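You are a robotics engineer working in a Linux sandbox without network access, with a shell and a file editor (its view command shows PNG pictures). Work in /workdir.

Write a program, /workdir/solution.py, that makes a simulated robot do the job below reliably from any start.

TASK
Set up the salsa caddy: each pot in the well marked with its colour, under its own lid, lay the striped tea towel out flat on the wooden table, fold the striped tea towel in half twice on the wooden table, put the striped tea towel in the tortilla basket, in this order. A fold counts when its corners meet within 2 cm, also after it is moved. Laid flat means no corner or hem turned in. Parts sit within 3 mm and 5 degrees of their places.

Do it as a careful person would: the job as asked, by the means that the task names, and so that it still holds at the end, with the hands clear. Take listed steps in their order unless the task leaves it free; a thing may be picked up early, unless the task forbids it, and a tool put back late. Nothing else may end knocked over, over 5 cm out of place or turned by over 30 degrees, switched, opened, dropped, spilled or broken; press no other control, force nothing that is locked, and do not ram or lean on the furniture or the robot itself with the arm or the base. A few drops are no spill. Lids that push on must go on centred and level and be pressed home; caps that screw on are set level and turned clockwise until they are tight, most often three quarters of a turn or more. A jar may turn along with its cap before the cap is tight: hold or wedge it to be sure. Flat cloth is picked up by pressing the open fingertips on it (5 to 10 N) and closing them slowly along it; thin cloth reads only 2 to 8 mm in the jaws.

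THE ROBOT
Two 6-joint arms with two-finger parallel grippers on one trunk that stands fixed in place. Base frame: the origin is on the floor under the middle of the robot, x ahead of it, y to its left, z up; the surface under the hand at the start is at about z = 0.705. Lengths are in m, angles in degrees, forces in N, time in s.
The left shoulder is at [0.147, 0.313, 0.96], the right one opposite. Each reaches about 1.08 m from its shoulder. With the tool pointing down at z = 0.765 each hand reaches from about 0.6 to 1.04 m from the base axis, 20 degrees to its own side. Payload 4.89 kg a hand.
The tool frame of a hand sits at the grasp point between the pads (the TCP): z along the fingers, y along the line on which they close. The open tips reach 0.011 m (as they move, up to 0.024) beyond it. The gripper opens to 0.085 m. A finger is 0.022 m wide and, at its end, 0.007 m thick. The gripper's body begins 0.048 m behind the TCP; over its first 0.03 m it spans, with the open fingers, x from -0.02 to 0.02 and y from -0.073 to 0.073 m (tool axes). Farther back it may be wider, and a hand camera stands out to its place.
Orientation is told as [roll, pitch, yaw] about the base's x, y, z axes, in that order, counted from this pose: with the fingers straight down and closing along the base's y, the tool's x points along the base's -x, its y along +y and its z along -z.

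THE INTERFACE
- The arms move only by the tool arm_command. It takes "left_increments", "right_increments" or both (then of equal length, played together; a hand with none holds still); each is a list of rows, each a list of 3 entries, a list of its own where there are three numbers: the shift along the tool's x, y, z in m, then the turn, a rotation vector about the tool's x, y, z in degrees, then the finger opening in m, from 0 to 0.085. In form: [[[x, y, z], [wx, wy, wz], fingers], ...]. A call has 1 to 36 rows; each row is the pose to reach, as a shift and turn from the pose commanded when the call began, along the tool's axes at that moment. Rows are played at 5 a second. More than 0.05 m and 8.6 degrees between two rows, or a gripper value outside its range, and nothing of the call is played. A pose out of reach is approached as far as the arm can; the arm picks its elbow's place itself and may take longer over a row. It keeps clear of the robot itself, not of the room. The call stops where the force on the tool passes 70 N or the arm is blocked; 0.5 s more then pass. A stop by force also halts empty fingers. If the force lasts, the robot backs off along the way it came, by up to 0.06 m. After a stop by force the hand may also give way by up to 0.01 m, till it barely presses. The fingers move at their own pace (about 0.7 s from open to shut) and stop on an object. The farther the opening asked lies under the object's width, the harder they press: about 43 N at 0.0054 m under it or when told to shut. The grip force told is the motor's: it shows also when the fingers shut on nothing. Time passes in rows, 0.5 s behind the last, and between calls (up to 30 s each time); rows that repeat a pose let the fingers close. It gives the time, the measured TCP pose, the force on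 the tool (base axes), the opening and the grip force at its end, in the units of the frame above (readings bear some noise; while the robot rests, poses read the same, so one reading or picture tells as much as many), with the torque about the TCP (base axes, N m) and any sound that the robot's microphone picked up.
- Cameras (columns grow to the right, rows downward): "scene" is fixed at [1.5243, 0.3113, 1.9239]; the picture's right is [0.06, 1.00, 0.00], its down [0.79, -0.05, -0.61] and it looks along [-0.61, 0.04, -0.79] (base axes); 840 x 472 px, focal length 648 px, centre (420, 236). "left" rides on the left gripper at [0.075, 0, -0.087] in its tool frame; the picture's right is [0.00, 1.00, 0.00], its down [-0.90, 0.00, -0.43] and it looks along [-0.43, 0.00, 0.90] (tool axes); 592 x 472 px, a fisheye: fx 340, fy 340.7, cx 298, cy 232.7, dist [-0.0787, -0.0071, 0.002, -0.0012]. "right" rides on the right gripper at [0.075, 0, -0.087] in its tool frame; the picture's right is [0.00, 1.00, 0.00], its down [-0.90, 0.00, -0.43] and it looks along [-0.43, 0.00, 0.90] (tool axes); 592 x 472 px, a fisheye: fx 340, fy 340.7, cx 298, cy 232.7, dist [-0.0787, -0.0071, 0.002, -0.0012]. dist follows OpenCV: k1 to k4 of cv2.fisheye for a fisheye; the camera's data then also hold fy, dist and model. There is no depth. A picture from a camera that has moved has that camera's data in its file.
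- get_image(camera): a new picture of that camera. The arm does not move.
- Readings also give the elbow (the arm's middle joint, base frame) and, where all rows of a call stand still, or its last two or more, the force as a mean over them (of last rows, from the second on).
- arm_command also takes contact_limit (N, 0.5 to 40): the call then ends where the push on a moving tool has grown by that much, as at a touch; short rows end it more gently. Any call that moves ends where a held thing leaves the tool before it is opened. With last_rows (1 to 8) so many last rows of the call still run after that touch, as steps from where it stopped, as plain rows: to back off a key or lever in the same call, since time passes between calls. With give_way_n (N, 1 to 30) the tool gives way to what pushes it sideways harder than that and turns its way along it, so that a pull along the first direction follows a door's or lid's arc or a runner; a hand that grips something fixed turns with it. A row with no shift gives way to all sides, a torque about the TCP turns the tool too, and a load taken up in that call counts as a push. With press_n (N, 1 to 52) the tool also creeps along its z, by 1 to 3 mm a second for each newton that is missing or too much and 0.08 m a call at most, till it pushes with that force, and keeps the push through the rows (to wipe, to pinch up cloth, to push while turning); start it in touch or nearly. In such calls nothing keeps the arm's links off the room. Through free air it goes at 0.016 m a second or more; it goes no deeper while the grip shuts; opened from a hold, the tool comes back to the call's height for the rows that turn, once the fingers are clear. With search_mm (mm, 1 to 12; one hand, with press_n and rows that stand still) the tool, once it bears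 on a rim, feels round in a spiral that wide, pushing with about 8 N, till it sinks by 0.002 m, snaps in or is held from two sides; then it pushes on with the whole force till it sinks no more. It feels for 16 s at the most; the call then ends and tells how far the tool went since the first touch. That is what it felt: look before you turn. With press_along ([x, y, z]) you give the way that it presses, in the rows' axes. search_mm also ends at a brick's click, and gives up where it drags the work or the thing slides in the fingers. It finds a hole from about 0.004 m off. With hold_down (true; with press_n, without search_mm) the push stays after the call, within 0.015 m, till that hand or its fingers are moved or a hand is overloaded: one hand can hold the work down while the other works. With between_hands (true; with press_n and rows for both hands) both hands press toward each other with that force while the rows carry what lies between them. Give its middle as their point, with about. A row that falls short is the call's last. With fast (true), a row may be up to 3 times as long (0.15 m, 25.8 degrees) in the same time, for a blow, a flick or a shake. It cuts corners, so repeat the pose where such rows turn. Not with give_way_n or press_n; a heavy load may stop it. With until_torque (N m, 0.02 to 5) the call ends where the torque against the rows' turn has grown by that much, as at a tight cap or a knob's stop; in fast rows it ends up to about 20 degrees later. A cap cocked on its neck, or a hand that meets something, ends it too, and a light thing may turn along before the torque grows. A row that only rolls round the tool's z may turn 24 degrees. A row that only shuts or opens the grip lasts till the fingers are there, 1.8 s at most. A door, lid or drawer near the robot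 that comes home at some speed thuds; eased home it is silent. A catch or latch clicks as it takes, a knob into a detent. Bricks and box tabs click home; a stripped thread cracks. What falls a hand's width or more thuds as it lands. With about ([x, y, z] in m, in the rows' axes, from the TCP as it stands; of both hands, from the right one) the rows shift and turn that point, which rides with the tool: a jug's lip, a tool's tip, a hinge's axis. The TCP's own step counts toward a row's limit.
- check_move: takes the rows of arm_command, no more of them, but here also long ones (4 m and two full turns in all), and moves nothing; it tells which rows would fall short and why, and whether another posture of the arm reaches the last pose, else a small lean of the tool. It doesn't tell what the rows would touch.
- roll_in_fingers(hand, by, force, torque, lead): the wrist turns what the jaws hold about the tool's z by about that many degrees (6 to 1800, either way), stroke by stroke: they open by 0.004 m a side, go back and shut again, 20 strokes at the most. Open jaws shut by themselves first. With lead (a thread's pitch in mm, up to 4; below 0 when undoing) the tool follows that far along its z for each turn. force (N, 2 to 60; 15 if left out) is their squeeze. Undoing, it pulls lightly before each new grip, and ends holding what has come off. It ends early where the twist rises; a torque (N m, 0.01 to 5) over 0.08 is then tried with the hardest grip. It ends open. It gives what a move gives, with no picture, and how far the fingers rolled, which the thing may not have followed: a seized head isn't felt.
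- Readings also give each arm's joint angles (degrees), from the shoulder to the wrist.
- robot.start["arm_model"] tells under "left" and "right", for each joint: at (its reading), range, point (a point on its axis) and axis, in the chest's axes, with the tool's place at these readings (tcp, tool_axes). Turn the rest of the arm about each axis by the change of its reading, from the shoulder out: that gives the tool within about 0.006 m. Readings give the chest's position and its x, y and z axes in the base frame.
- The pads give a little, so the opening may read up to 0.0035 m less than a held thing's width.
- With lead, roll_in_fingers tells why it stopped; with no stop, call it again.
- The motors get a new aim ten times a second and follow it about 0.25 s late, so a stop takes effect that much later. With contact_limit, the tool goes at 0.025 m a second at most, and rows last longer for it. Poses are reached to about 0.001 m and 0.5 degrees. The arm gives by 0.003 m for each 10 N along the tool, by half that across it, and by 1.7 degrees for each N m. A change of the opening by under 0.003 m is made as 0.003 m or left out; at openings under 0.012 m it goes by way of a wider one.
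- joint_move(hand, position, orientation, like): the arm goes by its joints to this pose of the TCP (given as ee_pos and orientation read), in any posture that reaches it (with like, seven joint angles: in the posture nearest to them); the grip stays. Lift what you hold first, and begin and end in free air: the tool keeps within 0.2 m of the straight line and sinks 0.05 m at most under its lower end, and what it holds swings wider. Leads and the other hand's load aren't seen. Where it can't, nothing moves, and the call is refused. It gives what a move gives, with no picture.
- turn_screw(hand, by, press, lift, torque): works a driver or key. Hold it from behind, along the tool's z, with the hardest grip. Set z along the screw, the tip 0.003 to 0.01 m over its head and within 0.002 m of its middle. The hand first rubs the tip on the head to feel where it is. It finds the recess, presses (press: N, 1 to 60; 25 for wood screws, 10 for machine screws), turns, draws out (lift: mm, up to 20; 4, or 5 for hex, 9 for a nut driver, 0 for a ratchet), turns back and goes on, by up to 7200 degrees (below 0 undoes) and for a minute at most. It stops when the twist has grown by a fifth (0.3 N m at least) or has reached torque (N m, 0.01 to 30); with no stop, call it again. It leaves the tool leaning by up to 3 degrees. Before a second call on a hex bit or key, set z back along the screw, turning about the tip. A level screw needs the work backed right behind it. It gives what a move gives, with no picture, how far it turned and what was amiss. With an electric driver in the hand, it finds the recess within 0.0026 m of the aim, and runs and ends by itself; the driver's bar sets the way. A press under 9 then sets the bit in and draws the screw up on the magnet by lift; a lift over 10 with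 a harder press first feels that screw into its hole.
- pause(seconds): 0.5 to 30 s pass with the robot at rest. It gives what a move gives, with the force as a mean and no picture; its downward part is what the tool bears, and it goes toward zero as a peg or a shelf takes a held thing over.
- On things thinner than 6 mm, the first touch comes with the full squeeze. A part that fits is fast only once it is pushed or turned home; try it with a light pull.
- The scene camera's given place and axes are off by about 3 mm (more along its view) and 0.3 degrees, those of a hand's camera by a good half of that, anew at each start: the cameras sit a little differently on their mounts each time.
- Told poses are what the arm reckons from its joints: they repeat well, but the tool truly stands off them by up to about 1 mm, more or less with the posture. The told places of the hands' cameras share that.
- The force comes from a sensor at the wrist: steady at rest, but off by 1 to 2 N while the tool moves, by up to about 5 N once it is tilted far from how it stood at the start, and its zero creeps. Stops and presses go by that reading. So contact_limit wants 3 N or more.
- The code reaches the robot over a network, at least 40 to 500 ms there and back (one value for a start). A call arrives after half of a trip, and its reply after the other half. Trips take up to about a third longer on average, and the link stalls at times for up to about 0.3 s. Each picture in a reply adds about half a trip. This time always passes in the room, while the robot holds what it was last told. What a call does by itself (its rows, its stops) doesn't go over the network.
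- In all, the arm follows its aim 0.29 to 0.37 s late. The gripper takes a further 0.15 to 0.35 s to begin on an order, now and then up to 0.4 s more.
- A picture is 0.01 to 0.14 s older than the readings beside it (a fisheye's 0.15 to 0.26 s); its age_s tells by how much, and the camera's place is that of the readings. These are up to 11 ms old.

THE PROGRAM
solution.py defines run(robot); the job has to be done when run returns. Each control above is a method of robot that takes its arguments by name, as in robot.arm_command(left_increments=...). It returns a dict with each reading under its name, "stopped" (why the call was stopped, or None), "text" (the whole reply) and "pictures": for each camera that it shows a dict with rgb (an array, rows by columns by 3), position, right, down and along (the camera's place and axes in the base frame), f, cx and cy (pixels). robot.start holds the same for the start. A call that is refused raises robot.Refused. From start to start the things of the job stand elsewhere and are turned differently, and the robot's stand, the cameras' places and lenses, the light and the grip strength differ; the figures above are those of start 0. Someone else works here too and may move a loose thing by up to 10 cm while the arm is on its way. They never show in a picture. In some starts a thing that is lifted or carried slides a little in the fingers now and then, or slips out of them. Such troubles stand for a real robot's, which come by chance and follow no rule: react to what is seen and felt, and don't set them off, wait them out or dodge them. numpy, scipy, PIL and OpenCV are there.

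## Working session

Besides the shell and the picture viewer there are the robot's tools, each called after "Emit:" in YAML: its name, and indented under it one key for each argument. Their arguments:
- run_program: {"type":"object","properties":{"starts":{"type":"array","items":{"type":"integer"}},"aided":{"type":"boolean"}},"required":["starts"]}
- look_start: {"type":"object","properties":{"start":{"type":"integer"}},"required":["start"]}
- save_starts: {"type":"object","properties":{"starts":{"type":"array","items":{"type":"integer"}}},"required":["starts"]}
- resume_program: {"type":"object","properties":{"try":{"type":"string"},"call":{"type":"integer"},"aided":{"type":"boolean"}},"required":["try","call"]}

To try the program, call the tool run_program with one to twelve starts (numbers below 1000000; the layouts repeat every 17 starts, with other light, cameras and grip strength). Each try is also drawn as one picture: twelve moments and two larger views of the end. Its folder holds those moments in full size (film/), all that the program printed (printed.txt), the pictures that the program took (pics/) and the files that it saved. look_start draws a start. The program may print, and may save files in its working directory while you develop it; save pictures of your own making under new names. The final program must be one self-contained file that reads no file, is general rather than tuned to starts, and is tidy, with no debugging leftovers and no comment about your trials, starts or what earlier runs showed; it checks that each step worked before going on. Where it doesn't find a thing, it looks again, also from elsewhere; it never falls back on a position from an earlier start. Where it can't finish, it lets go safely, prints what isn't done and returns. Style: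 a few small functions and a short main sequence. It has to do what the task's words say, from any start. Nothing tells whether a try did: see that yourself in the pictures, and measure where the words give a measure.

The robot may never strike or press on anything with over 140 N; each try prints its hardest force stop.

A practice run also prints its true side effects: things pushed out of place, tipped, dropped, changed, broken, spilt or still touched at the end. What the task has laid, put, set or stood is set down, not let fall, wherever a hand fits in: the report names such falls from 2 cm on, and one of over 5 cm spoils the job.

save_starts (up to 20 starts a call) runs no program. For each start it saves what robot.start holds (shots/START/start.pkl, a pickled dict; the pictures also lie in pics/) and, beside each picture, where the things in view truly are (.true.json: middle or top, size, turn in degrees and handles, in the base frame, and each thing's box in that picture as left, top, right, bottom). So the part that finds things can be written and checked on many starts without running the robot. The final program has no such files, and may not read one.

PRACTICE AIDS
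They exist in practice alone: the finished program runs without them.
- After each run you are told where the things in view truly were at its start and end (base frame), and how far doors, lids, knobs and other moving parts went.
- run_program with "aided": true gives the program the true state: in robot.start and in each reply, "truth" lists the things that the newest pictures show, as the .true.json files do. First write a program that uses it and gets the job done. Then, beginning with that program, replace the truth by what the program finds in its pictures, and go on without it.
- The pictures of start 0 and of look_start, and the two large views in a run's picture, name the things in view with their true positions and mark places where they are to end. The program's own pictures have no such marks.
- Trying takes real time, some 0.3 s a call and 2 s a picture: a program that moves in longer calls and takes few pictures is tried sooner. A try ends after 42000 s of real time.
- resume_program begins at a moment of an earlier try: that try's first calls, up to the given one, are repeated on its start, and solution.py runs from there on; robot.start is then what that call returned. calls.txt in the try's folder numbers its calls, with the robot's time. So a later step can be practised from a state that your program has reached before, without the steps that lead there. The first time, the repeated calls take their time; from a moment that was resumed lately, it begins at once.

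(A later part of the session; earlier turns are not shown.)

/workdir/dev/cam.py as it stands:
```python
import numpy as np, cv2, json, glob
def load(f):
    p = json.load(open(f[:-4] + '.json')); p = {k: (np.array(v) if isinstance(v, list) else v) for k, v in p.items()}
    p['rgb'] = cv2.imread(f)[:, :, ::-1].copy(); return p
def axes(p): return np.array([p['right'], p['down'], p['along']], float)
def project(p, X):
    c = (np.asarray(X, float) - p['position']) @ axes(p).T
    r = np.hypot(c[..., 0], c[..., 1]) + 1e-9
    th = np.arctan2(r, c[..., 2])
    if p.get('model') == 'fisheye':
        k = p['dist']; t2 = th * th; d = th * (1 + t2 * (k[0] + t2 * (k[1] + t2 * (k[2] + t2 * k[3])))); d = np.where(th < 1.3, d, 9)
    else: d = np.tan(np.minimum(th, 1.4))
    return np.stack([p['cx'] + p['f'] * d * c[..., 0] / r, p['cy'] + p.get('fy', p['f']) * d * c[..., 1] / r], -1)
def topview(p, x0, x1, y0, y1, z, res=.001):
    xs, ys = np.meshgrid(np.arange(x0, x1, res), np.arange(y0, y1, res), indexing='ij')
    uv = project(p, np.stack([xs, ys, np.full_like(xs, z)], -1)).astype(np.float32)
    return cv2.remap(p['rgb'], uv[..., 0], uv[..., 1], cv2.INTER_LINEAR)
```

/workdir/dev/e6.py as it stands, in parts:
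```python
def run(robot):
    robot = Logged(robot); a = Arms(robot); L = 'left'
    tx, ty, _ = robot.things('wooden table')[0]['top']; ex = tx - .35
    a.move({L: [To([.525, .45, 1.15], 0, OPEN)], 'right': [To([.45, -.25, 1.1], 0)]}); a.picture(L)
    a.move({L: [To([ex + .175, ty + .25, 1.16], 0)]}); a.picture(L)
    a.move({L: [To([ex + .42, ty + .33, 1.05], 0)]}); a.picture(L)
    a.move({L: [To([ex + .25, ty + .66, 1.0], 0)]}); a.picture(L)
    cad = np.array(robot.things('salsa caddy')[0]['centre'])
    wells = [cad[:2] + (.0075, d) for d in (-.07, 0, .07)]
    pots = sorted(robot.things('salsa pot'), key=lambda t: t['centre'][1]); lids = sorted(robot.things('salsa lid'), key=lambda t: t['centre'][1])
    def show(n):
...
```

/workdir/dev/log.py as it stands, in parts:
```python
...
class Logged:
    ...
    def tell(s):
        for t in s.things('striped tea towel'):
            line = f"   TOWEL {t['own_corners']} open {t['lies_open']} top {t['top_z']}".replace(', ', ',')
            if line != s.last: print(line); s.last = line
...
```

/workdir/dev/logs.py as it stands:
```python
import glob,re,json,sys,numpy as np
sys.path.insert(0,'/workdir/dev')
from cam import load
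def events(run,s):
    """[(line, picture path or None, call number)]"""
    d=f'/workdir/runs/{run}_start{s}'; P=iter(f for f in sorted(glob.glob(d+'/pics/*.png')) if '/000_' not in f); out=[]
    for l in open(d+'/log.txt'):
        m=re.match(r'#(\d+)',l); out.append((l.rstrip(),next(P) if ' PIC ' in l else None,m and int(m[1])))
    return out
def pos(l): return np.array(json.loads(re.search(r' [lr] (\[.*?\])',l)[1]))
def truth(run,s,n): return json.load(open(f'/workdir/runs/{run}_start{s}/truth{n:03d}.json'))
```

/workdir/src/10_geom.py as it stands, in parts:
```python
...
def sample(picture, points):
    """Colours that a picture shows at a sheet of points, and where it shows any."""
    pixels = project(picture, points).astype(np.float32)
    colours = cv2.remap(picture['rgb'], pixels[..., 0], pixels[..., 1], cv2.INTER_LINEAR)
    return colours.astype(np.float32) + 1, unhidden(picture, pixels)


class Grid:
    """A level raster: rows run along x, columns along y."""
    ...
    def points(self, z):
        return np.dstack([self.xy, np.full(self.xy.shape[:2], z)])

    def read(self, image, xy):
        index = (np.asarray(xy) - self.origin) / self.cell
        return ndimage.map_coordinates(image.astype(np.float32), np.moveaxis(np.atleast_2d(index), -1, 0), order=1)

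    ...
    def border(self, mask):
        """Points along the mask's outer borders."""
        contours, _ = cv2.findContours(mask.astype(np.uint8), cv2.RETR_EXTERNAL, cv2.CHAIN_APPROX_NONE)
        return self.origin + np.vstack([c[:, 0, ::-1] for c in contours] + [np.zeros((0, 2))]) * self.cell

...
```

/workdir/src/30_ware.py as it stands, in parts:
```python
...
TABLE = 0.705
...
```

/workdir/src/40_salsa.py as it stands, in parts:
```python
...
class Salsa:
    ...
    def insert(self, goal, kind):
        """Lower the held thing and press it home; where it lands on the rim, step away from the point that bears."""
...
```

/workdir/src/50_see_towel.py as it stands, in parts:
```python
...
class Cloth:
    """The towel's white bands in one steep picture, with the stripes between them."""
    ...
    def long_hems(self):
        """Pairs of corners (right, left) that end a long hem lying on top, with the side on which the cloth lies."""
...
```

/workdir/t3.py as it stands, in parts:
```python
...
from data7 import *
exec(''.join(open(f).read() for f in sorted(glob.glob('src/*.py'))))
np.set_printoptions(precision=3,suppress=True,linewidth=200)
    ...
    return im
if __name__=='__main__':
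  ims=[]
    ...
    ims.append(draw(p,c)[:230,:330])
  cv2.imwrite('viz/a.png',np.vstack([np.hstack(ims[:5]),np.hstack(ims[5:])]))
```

View /workdir/runs/009_start8/film.png

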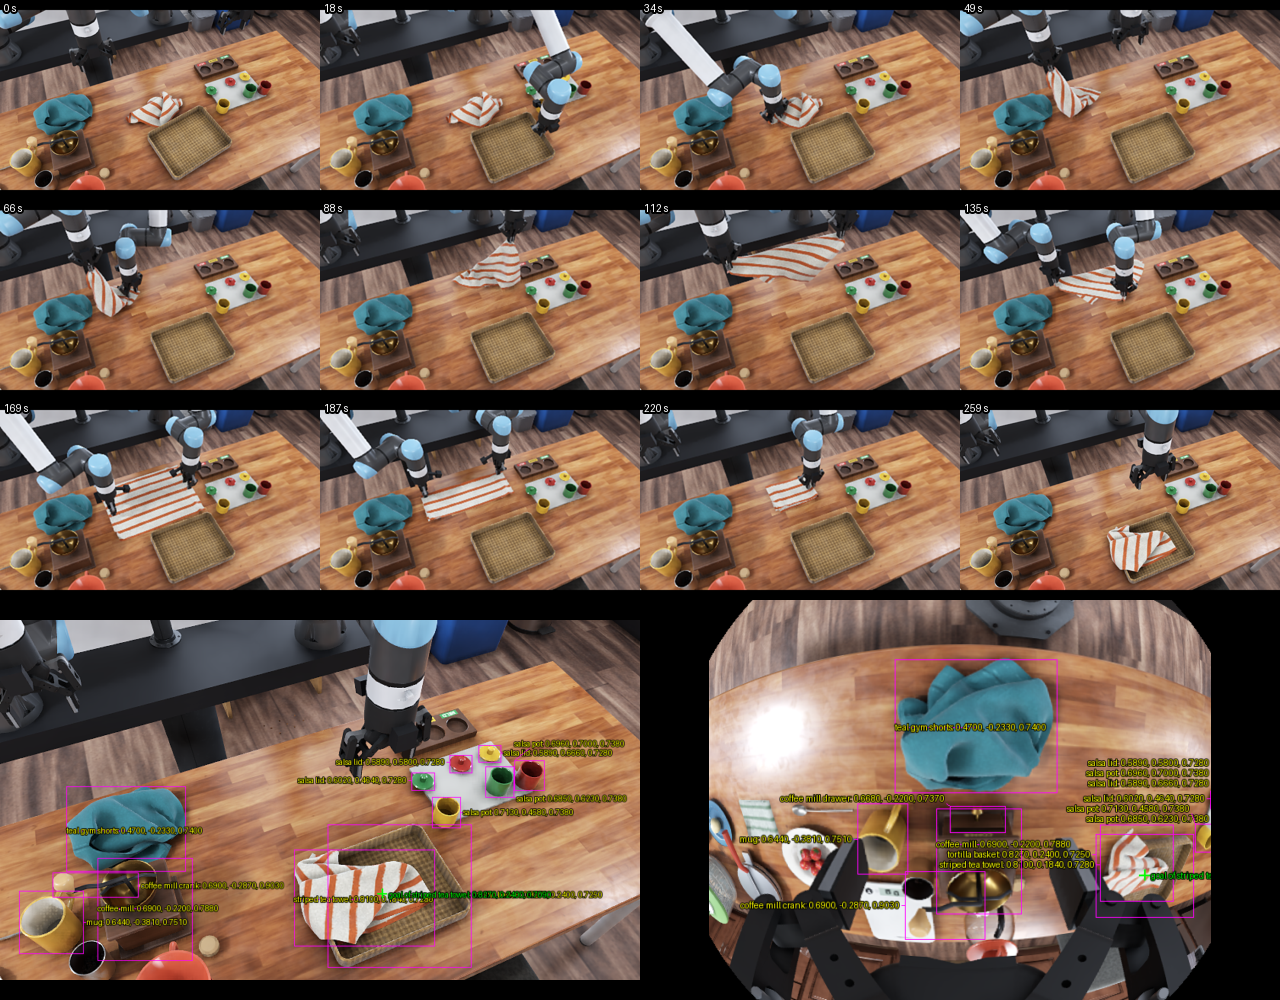

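```bash
cd /workdir && cat > v.py <<'EOF'
"""python3 v.py run start [first [last]] -> viz/a.png: top-down views of all pictures with mask, truth corners"""
import sys,glob; sys.path.insert(0,'dev')
from logs import *
exec(''.join(open(f).read() for f in sorted(glob.glob('src/*.py')))); r3=lambda *a:0; print_=print; print=lambda *a:0
def top(png,T,ex,yc,label,mask=True,cell=.002,X=(-.02,.42),Y=.33):
    p=load(png); g=Grid((ex+X[0],ex+X[1]),(yc-Y,yc+Y),cell)
    im=np.ascontiguousarray(np.uint8(sample(p,g.points(TABLE+.002))[0]-1)[...,::-1]); px=lambda q:tuple(int(round(a)) for a in ((np.array(q[:2])-g.origin)/g.cell)[::-1])
    if mask:
        c=Cloth(p,Grid((ex,ex+.36),(yc-.31,yc+.31),.002))
        for q in c.grid.border(c.mask): cv2.circle(im,px(q),0,(255,0,0))
        if c.area>.003:
            for h in c.long_hems()[:1]: cv2.line(im,px(h[1].point),px(h[2].point),(255,0,255),1)
    for t in T:
        if 'towel' in t['name']:
            for k,q in enumerate(t['own_corners']): cv2.putText(im,str(k),px(q),0,.35,(0,90,0)); cv2.circle(im,px(q),1,(0,255,0),-1)
            label+=f" {t['lies_open']}"
    cv2.putText(im,label,(2,11),0,.4,(0,255,255)); return im
def sheet(ims,cols):
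    ims=ims+[0*ims[0]]*(-len(ims)%cols); cv2.imwrite('viz/a.png',np.vstack([np.hstack(ims[i:i+cols]) for i in range(0,len(ims),cols)]))
def room(run,s):
    t=[t for t in json.load(open(f'shots/{int(s)%17}/pics/000_scene.true.json'))['things'] if t['name']=='wooden table'][0]['top']; return t[0]-.35,t[1]+.256
if __name__=='__main__':
    run=sys.argv[1]; ims=[]
    for a in sys.argv[2:]:
        s,lo,hi=(list(map(int,a.split(':')))+[12,999][len(a.split(':'))-1:])[:3]
        ims+=[top(p,truth(run,s,n),*room(run,s),f'{s}#{n}') for l,p,n in events(run,s) if p and lo<=n<=hi]
    sheet(ims,5)
EOF
python3 v.py 009 8:16 11:16; sed -n '/^FLAT /,$p' runs/009_start8/log.txt | cut -c1-170 | grep -v "PIC"
```

```text
FLAT Box(middle=array([0.52363428, 0.17703714]), angle=1.4840147495269775, size=array([0.31312808, 0.43929297]))
#71 t=159/1155 l [0.5213,0.1768,1.1577] o=[0.0,-0.2,162.6] F=[-0.1,-0.3,-0.6] w=0.0852 g=0.0  
#71 t=159/1155 r [0.4538,-0.2504,1.0801] o=[0.0,0.1,0.0] F=[0.1,-0.6,0.3] w=0.0848 g=0.0  
   FLAT? [0.533, 0.176] 0.7 [0.325, 0.441] [0.006, -0.0, 0.018, 0.004] 0.941
#73 t=165/1170 l [0.5238,0.1771,1.1606] o=[-0.1,-0.2,-0.1] F=[-0.3,-0.2,-0.4] w=0.0852 g=0.1  
#73 t=165/1170 r [0.4537,-0.2504,1.0801] o=[0.0,0.1,0.0] F=[0.3,-0.8,-0.1] w=0.0848 g=0.1  
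#75 t=169/1180 l [0.5294,0.366,0.7488] o=[-0.2,0.3,91.0] F=[0.0,-0.3,0.4] w=0.0396 g=0.0  
#75 t=169/1180 r [0.536,-0.0166,0.7483] o=[0.0,-0.1,-89.0] F=[-0.1,-0.5,0.8] w=0.0405 g=0.1  
#76 t=171/1189 l [0.53,0.3665,0.7293] o=[-0.3,0.3,91.0] F=[-0.2,-0.5,0.7] w=0.0399 g=0.4 {'contact_limit': 4} stopped in row 5 (left hand): the force on the tool changed 
#76 t=171/1189 r [0.5366,-0.0159,0.7291] o=[0.0,-0.1,-89.0] F=[-0.1,-0.8,1.6] w=0.0405 g=0.2 {'contact_limit': 4} stopped in row 5 (left hand): the force on the tool chan
   TOWEL [[0.381,-0.044,0.712],[0.372,0.388,0.713],[0.683,0.391,0.706],[0.684,-0.029,0.706]] open 0.99 top 0.718
#77 t=172/1195 l [0.5301,0.3665,0.7289] o=[-0.2,0.2,91.0] F=[-1.4,-0.4,7.2] w=0.0399 g=1.1 {'press_n': 6} 
#77 t=172/1195 r [0.5359,-0.0166,0.7289] o=[0.1,-0.1,-89.0] F=[0.1,-0.2,5.1] w=0.0405 g=0.1 {'press_n': 6} 
#78 t=178/1239 l [0.5304,0.3664,0.7302] o=[-0.3,-0.2,91.1] F=[-12.3,-2.7,45.0] w=0.0024 g=9.7  
#78 t=178/1239 r [0.5364,-0.0162,0.7307] o=[0.3,-0.1,-89.1] F=[-0.1,-0.8,8.9] w=0.0027 g=9.9  
   TOWEL [[0.398,-0.044,0.711],[0.39,0.389,0.713],[0.669,0.395,0.707],[0.668,-0.032,0.706]] open 0.9 top 0.724
#79 t=179/1251 l [0.5297,0.3662,0.7558] o=[-0.2,-0.1,91.1] F=[-0.1,-0.2,-0.8] w=0.0024 g=10.5  
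#79 t=179/1251 r [0.5359,-0.0164,0.7569] o=[0.2,0.0,-89.1] F=[0.2,0.3,-0.1] w=0.0024 g=9.7  
   TOWEL [[0.399,-0.043,0.711],[0.394,0.39,0.713],[0.666,0.394,0.706],[0.666,-0.033,0.706]] open 0.88 top 0.748
#80 t=181/1272 l [0.5301,0.3668,0.9111] o=[0.2,0.1,91.1] F=[-0.3,-0.7,-0.4] w=0.0024 g=10.4  
#80 t=181/1272 r [0.5358,-0.0165,0.9108] o=[0.2,-0.1,-89.1] F=[0.4,-0.2,-0.4] w=0.0024 g=9.6  
   TOWEL [[0.522,-0.041,0.744],[0.527,0.389,0.745],[0.535,0.392,0.744],[0.532,-0.033,0.752]] open 0.09 top 0.902
#81 t=184/1293 l [0.6538,0.3622,0.9111] o=[0.0,0.3,90.0] F=[-0.2,-0.2,-0.4] w=0.0024 g=10.2  
#81 t=184/1293 r [0.6534,-0.0215,0.9102] o=[-0.1,-0.1,-90.0] F=[-0.2,-0.3,0.1] w=0.0024 g=9.5  
   TOWEL [[0.656,-0.045,0.743],[0.662,0.384,0.746],[0.669,0.387,0.745],[0.667,-0.037,0.751]] open 0.1 top 0.902
#82 t=187/1331 l [0.4332,0.3622,0.7392] o=[-0.1,0.3,90.1] F=[0.5,-0.6,-0.4] w=0.0024 g=10.6  
#82 t=187/1331 r [0.4327,-0.0221,0.7391] o=[0.0,-0.1,-90.0] F=[0.1,0.4,1.2] w=0.0027 g=9.7  
   TOWEL [[0.57,-0.047,0.706],[0.572,0.388,0.706],[0.576,0.387,0.709],[0.569,-0.04,0.71]] open 0.5 top 0.73
#83 t=189/1345 l [0.4331,0.3621,0.7391] o=[-0.1,0.3,90.1] F=[0.5,-0.3,-0.4] w=0.0204 g=0.1  
#83 t=189/1345 r [0.4329,-0.0221,0.7392] o=[-0.1,-0.1,-90.0] F=[-0.2,-0.1,1.0] w=0.0196 g=0.0  
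   TOWEL [[0.57,-0.047,0.706],[0.572,0.388,0.706],[0.576,0.387,0.709],[0.569,-0.04,0.71]] open 0.51 top 0.722
#84 t=190/1354 l [0.3984,0.3623,0.7392] o=[-0.1,0.3,90.1] F=[0.4,-0.5,-0.5] w=0.0204 g=0.1  
#84 t=190/1354 r [0.3984,-0.0219,0.739] o=[0.0,-0.1,-90.0] F=[0.1,-0.2,0.4] w=0.0196 g=0.1  
   TOWEL [[0.57,-0.047,0.706],[0.572,0.388,0.706],[0.576,0.387,0.709],[0.568,-0.04,0.71]] open 0.52 top 0.719
#85 t=191/1358 l [0.3981,0.3628,0.8292] o=[-0.2,0.3,90.1] F=[0.4,-0.1,-0.6] w=0.0204 g=0.1  
#85 t=191/1358 r [0.3986,-0.0218,0.8285] o=[0.0,0.0,-90.0] F=[-0.3,-0.1,0.0] w=0.0196 g=0.0  
#86 t=195/1364 l [0.5085,0.1718,1.1606] o=[-0.2,0.0,0.0] F=[-0.6,-0.5,0.1] w=0.0852 g=0.0  
#86 t=195/1364 r [0.4543,-0.2506,1.0801] o=[0.2,0.0,0.1] F=[0.6,0.3,0.4] w=0.0852 g=0.1  
   FLAT? [0.513, 0.171] 0.0 [0.168, 0.442] [0.002, 0.03, 0.034, 0.001] 0.814
FOLD1
#88 t=198/1373 l [0.5131,0.1715,0.7494] o=[-0.4,0.1,0.1] F=[-0.6,-0.4,-0.2] w=0.0405 g=0.0  
#89 t=200/1384 l [0.5132,0.1718,0.7295] o=[-0.3,0.1,0.1] F=[-0.4,-0.4,0.9] w=0.0405 g=0.1 {'contact_limit': 4} stopped in row 5 (left hand): the force on the tool changed
#90 t=201/1395 l [0.5133,0.1718,0.7291] o=[-0.2,0.0,0.1] F=[-1.9,-0.2,7.8] w=0.0408 g=0.3 {'press_n': 8} 
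#91 t=207/1460 l [0.5136,0.1715,0.7312] o=[-0.1,-0.2,0.1] F=[0.5,-0.5,4.4] w=0.0044 g=11.5  
   TOWEL [[0.573,-0.031,0.706],[0.578,0.369,0.706],[0.582,0.368,0.709],[0.571,-0.023,0.71]] open 0.47 top 0.732
#92 t=208/1473 l [0.5135,0.1715,0.7564] o=[-0.1,-0.1,0.1] F=[-0.1,-0.4,-0.5] w=0.0044 g=11.2  
   TOWEL [[0.573,-0.027,0.706],[0.578,0.367,0.706],[0.582,0.366,0.709],[0.571,-0.02,0.71]] open 0.47 top 0.752
#93 t=211/1498 l [0.5139,0.1713,0.9808] o=[-0.1,-0.2,0.1] F=[0.2,-0.2,-0.7] w=0.0044 g=11.3  
   TOWEL [[0.58,0.164,0.754],[0.58,0.176,0.757],[0.595,0.185,0.764],[0.57,0.162,0.764]] open 0.06 top 0.973
#94 t=214/1520 l [0.5022,0.0007,0.9809] o=[-0.3,0.1,-0.3] F=[-0.2,-0.1,-1.0] w=0.0044 g=11.2  
   TOWEL [[0.564,-0.026,0.755],[0.565,-0.01,0.756],[0.582,-0.002,0.763],[0.555,-0.026,0.764]] open 0.06 top 0.973
#95 t=218/1564 l [0.5031,0.2896,0.7389] o=[-0.1,0.0,-0.3] F=[0.2,-1.1,1.0] w=0.0048 g=12.1  
   TOWEL [[0.567,0.086,0.709],[0.569,0.097,0.711],[0.584,0.105,0.706],[0.561,0.093,0.712]] open 0.26 top 0.735
#96 t=220/1578 l [0.503,0.2894,0.7385] o=[0.0,0.0,-0.3] F=[0.0,-0.6,0.0] w=0.0196 g=0.0  
   TOWEL [[0.567,0.086,0.709],[0.569,0.097,0.711],[0.584,0.105,0.706],[0.561,0.092,0.711]] open 0.27 top 0.728
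#97 t=221/1591 l [0.5032,0.3249,0.7385] o=[-0.1,0.0,-0.3] F=[0.2,-0.4,-0.1] w=0.0196 g=0.0  
   TOWEL [[0.567,0.09,0.71],[0.569,0.097,0.71],[0.584,0.105,0.706],[0.561,0.097,0.712]] open 0.27 top 0.722
#98 t=222/1599 l [0.5034,0.3247,0.8283] o=[0.0,-0.1,-0.3] F=[-0.2,-0.5,-0.2] w=0.0196 g=0.0  
#99 t=225/1606 l [0.5088,0.1705,1.1605] o=[0.1,0.1,-0.2] F=[-0.4,-0.4,-0.3] w=0.0852 g=0.0  
#99 t=225/1606 r [0.4543,-0.2504,1.0797] o=[0.1,0.0,0.1] F=[0.8,0.4,0.4] w=0.0852 g=0.1  
   FLAT? [0.508, 0.2] 0.9 [0.177, 0.225] [0.002, 0.031, 0.037, 0.005] 0.802
FOLD2
#101 t=228/1615 l [0.7544,0.2399,1.0482] o=[0.0,0.3,-0.2] F=[-0.5,-0.6,-0.1] w=0.0852 g=0.1  
#101 t=228/1615 r [0.4542,-0.2506,1.0798] o=[0.2,0.0,0.1] F=[0.2,0.2,0.8] w=0.0852 g=0.1  
#103 t=231/1627 l [0.5069,0.2766,0.7487] o=[-0.3,0.1,0.4] F=[-0.5,-0.4,0.2] w=0.0405 g=0.1  
#104 t=233/1640 l [0.5071,0.2772,0.7321] o=[-0.2,0.1,0.4] F=[0.0,-0.1,1.7] w=0.0408 g=0.5 {'contact_limit': 4} stopped in row 5 (left hand): the force on the tool changed
   TOWEL [[0.567,0.09,0.709],[0.569,0.097,0.71],[0.584,0.105,0.706],[0.561,0.099,0.713]] open 0.27 top 0.721
#105 t=234/1650 l [0.5074,0.2772,0.7311] o=[-0.1,0.0,0.4] F=[-1.2,-0.3,6.4] w=0.0408 g=1.1 {'press_n': 8} 
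   TOWEL [[0.567,0.09,0.709],[0.569,0.097,0.71],[0.584,0.105,0.706],[0.561,0.099,0.713]] open 0.27 top 0.722
#106 t=240/1719 l [0.5081,0.2777,0.733] o=[0.2,-0.1,0.6] F=[-0.4,2.2,10.4] w=0.0027 g=18.4  
   TOWEL [[0.564,0.084,0.711],[0.566,0.089,0.711],[0.582,0.097,0.706],[0.565,0.115,0.713]] open 0.25 top 0.75
#107 t=241/1733 l [0.5075,0.2767,0.7586] o=[0.0,0.0,0.5] F=[-0.6,-0.5,-0.7] w=0.002 g=15.8  
   TOWEL [[0.563,0.083,0.71],[0.566,0.088,0.711],[0.581,0.096,0.706],[0.566,0.118,0.712]] open 0.25 top 0.752
#108 t=244/1753 l [0.5077,0.2766,0.9848] o=[0.0,0.0,0.5] F=[-0.4,-0.2,-0.9] w=0.002 g=15.8  
   TOWEL [[0.503,0.246,0.706],[0.464,0.243,0.706],[0.576,0.284,0.732],[0.536,0.252,0.792]] open 0.09 top 0.977
#109 t=249/1785 l [0.8391,0.0545,0.9833] o=[-0.1,0.3,1.5] F=[-0.5,-0.1,-0.6] w=0.002 g=15.7  
   TOWEL [[0.801,0.062,0.706],[0.664,0.117,0.708],[0.901,0.105,0.742],[0.868,0.066,0.791]] open 0.17 top 0.975
#110 t=253/1822 l [0.8298,0.3031,0.7444] o=[-0.1,-0.1,1.9] F=[-0.5,-1.4,2.0] w=0.0024 g=15.5  
   TOWEL [[0.824,0.094,0.706],[0.674,0.143,0.706],[0.896,0.113,0.71],[0.876,0.134,0.723]] open 0.28 top 0.761
#111 t=254/1833 l [0.8298,0.3029,0.7436] o=[0.0,-0.1,1.9] F=[-0.6,-0.2,0.0] w=0.0204 g=0.1  
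   TOWEL [[0.824,0.094,0.706],[0.674,0.143,0.706],[0.896,0.113,0.71],[0.876,0.133,0.723]] open 0.29 top 0.761
#112 t=256/1843 l [0.8288,0.3382,0.744] o=[-0.1,-0.1,1.9] F=[-0.5,-0.9,0.1] w=0.0204 g=0.2  
   TOWEL [[0.845,0.094,0.706],[0.678,0.142,0.706],[0.893,0.11,0.71],[0.877,0.148,0.724]] open 0.29 top 0.76
#113 t=257/1849 l [0.8286,0.3379,0.8333] o=[0.0,-0.1,1.9] F=[-0.4,-0.7,-0.7] w=0.0204 g=0.0  
   TOWEL [[0.845,0.094,0.706],[0.678,0.142,0.706],[0.893,0.11,0.71],[0.877,0.147,0.724]] open 0.29 top 0.759
#114 t=259/1853 l [0.7523,0.2391,1.0503] o=[0.2,-0.1,0.3] F=[0.3,-0.1,-0.3] w=0.0848 g=0.1  
#114 t=259/1853 r [0.4545,-0.2504,1.0796] o=[0.2,0.0,0.1] F=[0.1,-0.3,0.3] w=0.0852 g=0.0  
STOWEDTraceback (most recent call last):
  File "/workdir/v.py", line 27, in <module>
    sheet(ims,5)
    ~~~~~^^^^^^^
  File "/workdir/v.py", line 19, in sheet
    ims=ims+[0*ims[0]]*(-len(ims)%cols); cv2.imwrite('viz/a.png',np.vstack([np.hstack(ims[i:i+cols]) for i in range(0,len(ims),cols)]))
                                                                            ~~~~~~~~~^^^^^^^^^^^^^^^
    return _nx.concatenate(arrs, 1, dtype=dtype, casting=casting)
           ~~~~~~~~~~~~~~~^^^^^^^^^^^^^^^^^^^^^^^^^^^^^^^^^^^^^^^
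ValueError: all the input array dimensions except for the concatenation axis must match exactly, but along dimension 0, the array at index 0 has size 220 and the array at index 2 has size 221
```

View /workdir/viz/a.png

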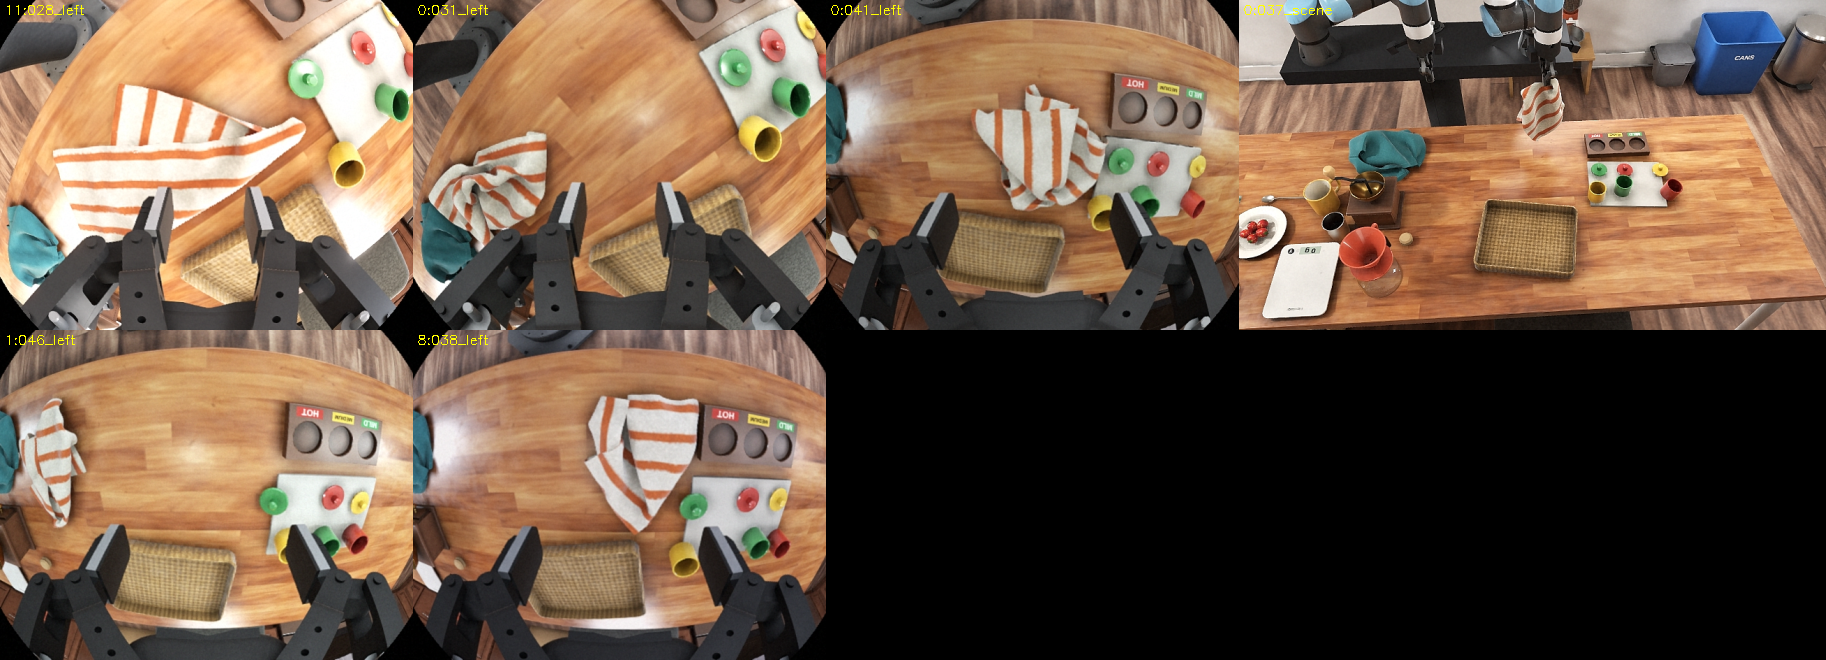

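```bash
cd /workdir && sed -i 's/g=Grid((ex+X\[0\],ex+X\[1\]),(yc-Y,yc+Y),cell)/g=Grid((ex+X[0],ex+X[1]-1e-4),(yc-Y,yc+Y-1e-4),cell)/' v.py && python3 v.py 009 8:16 11:16
```

```text
(no output)
```

View /workdir/viz/a.png

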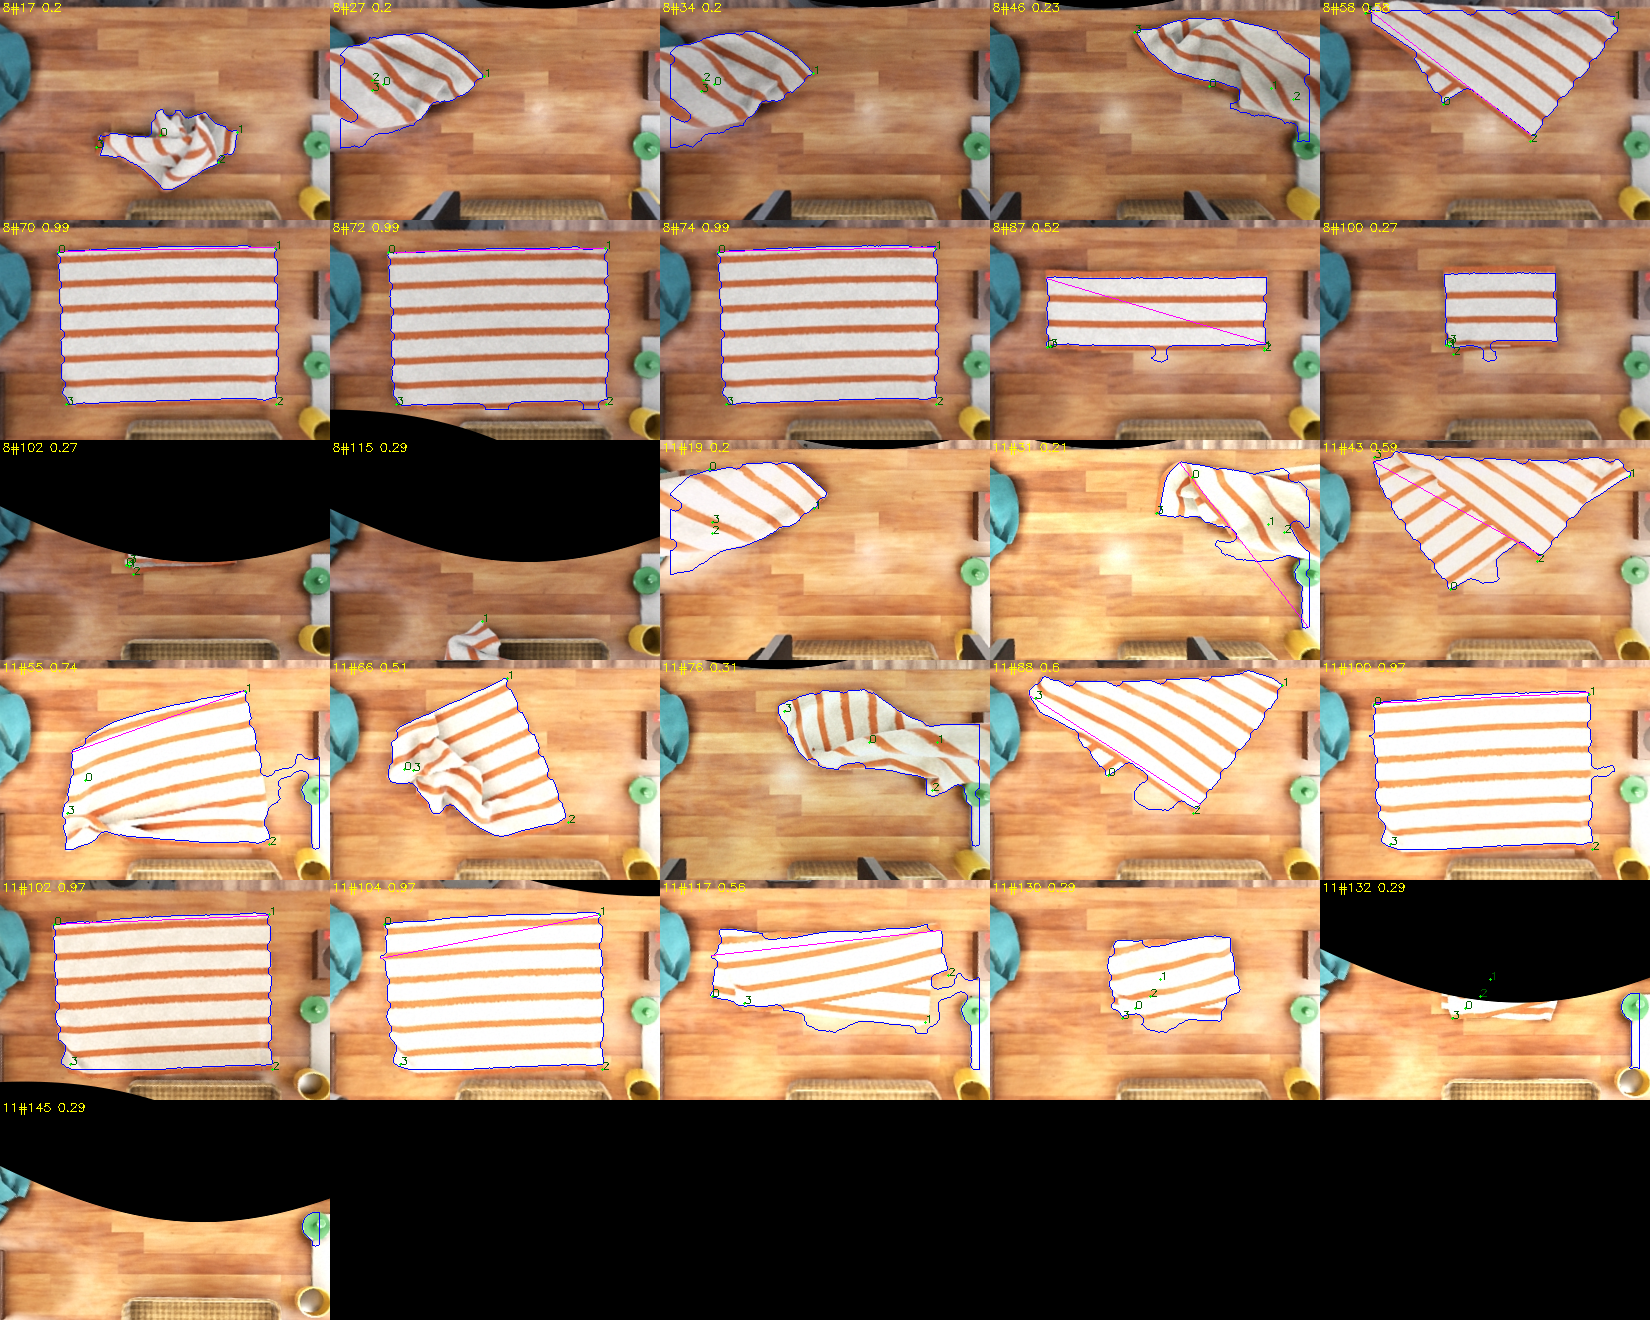

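```bash
cd /workdir && python3 v.py 009 0:16 1:16 5:16; for s in 0 1 5; do echo == $s; grep -v '^#' runs/009_start$s/log.txt | grep -E "SPAN|LOST|FOLD|STOW" | tr '\n' ' '; done; sed -n '/^FLAT /,/FOLD1/p' runs/009_start11/log.txt | cut -c1-150 | grep -E "TOWEL| l "
```

```text
== 0
   SPAN 0.34    SPAN 0.323    SPAN 0.427    SPAN 0.377 -1.0    SPAN 0.35 1.0 LOST    SPAN 0.335 -1.0    SPAN 0.333 -1.0 == 1
LOST    SPAN 0.414 LOST    SPAN 0.305    SPAN 0.324    SPAN 0.371    SPAN 0.375 -1.0    SPAN 0.346 1.0    SPAN 0.347 -1.0 == 5
   SPAN 0.275    SPAN 0.255    SPAN 0.32    SPAN 0.393    SPAN 0.328 1.0 FOLD1 FOLD2 #101 t=228/1685 l [0.5853,0.1831,1.1599] o=[0.2,-0.3,164.6] F=[-0.4,-0.8,-0.2] w=0.0853 g=0.0  
#103 t=233/1697 l [0.5853,0.1824,1.1601] o=[-0.2,0.3,-15.6] F=[-0.1,1.2,0.4] w=0.0853 g=0.1  
#105 t=237/1707 l [0.6323,0.3475,0.7483] o=[0.0,0.3,75.7] F=[-0.9,0.4,-1.0] w=0.04 g=0.0  
#106 t=239/1715 l [0.6323,0.3474,0.7294] o=[0.0,0.3,75.7] F=[-0.7,-0.3,1.7] w=0.0403 g=0.1 {'contact_limit': 4} stopped in row 5 (left hand): the forc
#107 t=240/1723 l [0.6323,0.3474,0.7292] o=[0.0,0.3,75.7] F=[-1.3,-0.2,5.0] w=0.0403 g=0.1 {'press_n': 6} 
#108 t=246/1767 l [0.6334,0.3472,0.7309] o=[-0.1,0.1,75.7] F=[-1.1,0.2,8.7] w=0.0039 g=5.0  
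   TOWEL [[0.473,-0.057,0.706],[0.455,0.375,0.706],[0.728,0.392,0.706],[0.727,-0.02,0.706]] open 0.9 top 0.724
#109 t=248/1781 l [0.6321,0.3472,0.7569] o=[0.1,0.2,75.7] F=[-1.2,0.0,0.0] w=0.0023 g=23.5  
   TOWEL [[0.48,-0.057,0.706],[0.459,0.374,0.706],[0.72,0.395,0.706],[0.727,-0.016,0.706]] open 0.87 top 0.746
#110 t=250/1797 l [0.6322,0.347,0.9099] o=[0.1,0.2,75.7] F=[-0.8,0.1,-0.9] w=0.0023 g=22.8  
   TOWEL [[0.61,-0.061,0.766],[0.646,0.346,0.72],[0.638,0.402,0.802],[0.601,-0.012,0.746]] open 0.14 top 0.901
#111 t=252/1814 l [0.7055,0.3618,0.9101] o=[0.1,-0.2,90.1] F=[-0.5,-0.6,0.0] w=0.0023 g=22.9  
   TOWEL [[0.713,-0.052,0.764],[0.709,0.368,0.719],[0.703,0.415,0.802],[0.705,0.0,0.747]] open 0.11 top 0.901
#112 t=256/1844 l [0.4851,0.3612,0.7389] o=[0.0,-0.2,90.1] F=[-1.0,0.5,1.5] w=0.0023 g=21.8  
   TOWEL [[0.6,-0.057,0.712],[0.652,0.369,0.717],[0.57,0.418,0.706],[0.614,0.007,0.706]] open 0.53 top 0.729
#113 t=258/1852 l [0.485,0.3611,0.7387] o=[0.0,-0.2,90.1] F=[-0.5,0.6,0.5] w=0.0203 g=0.1  
   TOWEL [[0.6,-0.057,0.712],[0.652,0.369,0.717],[0.571,0.417,0.706],[0.614,0.007,0.706]] open 0.53 top 0.726
#114 t=259/1861 l [0.4507,0.3612,0.739] o=[0.0,-0.2,90.1] F=[-1.5,-0.4,-0.1] w=0.0203 g=0.1  
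   TOWEL [[0.598,-0.057,0.712],[0.651,0.369,0.717],[0.556,0.416,0.706],[0.612,0.006,0.706]] open 0.56 top 0.721
#115 t=260/1866 l [0.4493,0.3615,0.8287] o=[-0.1,-0.2,90.1] F=[-0.9,-0.3,-0.7] w=0.0203 g=0.0  
#116 t=263/1871 l [0.5621,0.1714,1.1593] o=[0.2,0.1,0.4] F=[-1.7,-0.4,-0.1] w=0.0853 g=0.0  
```

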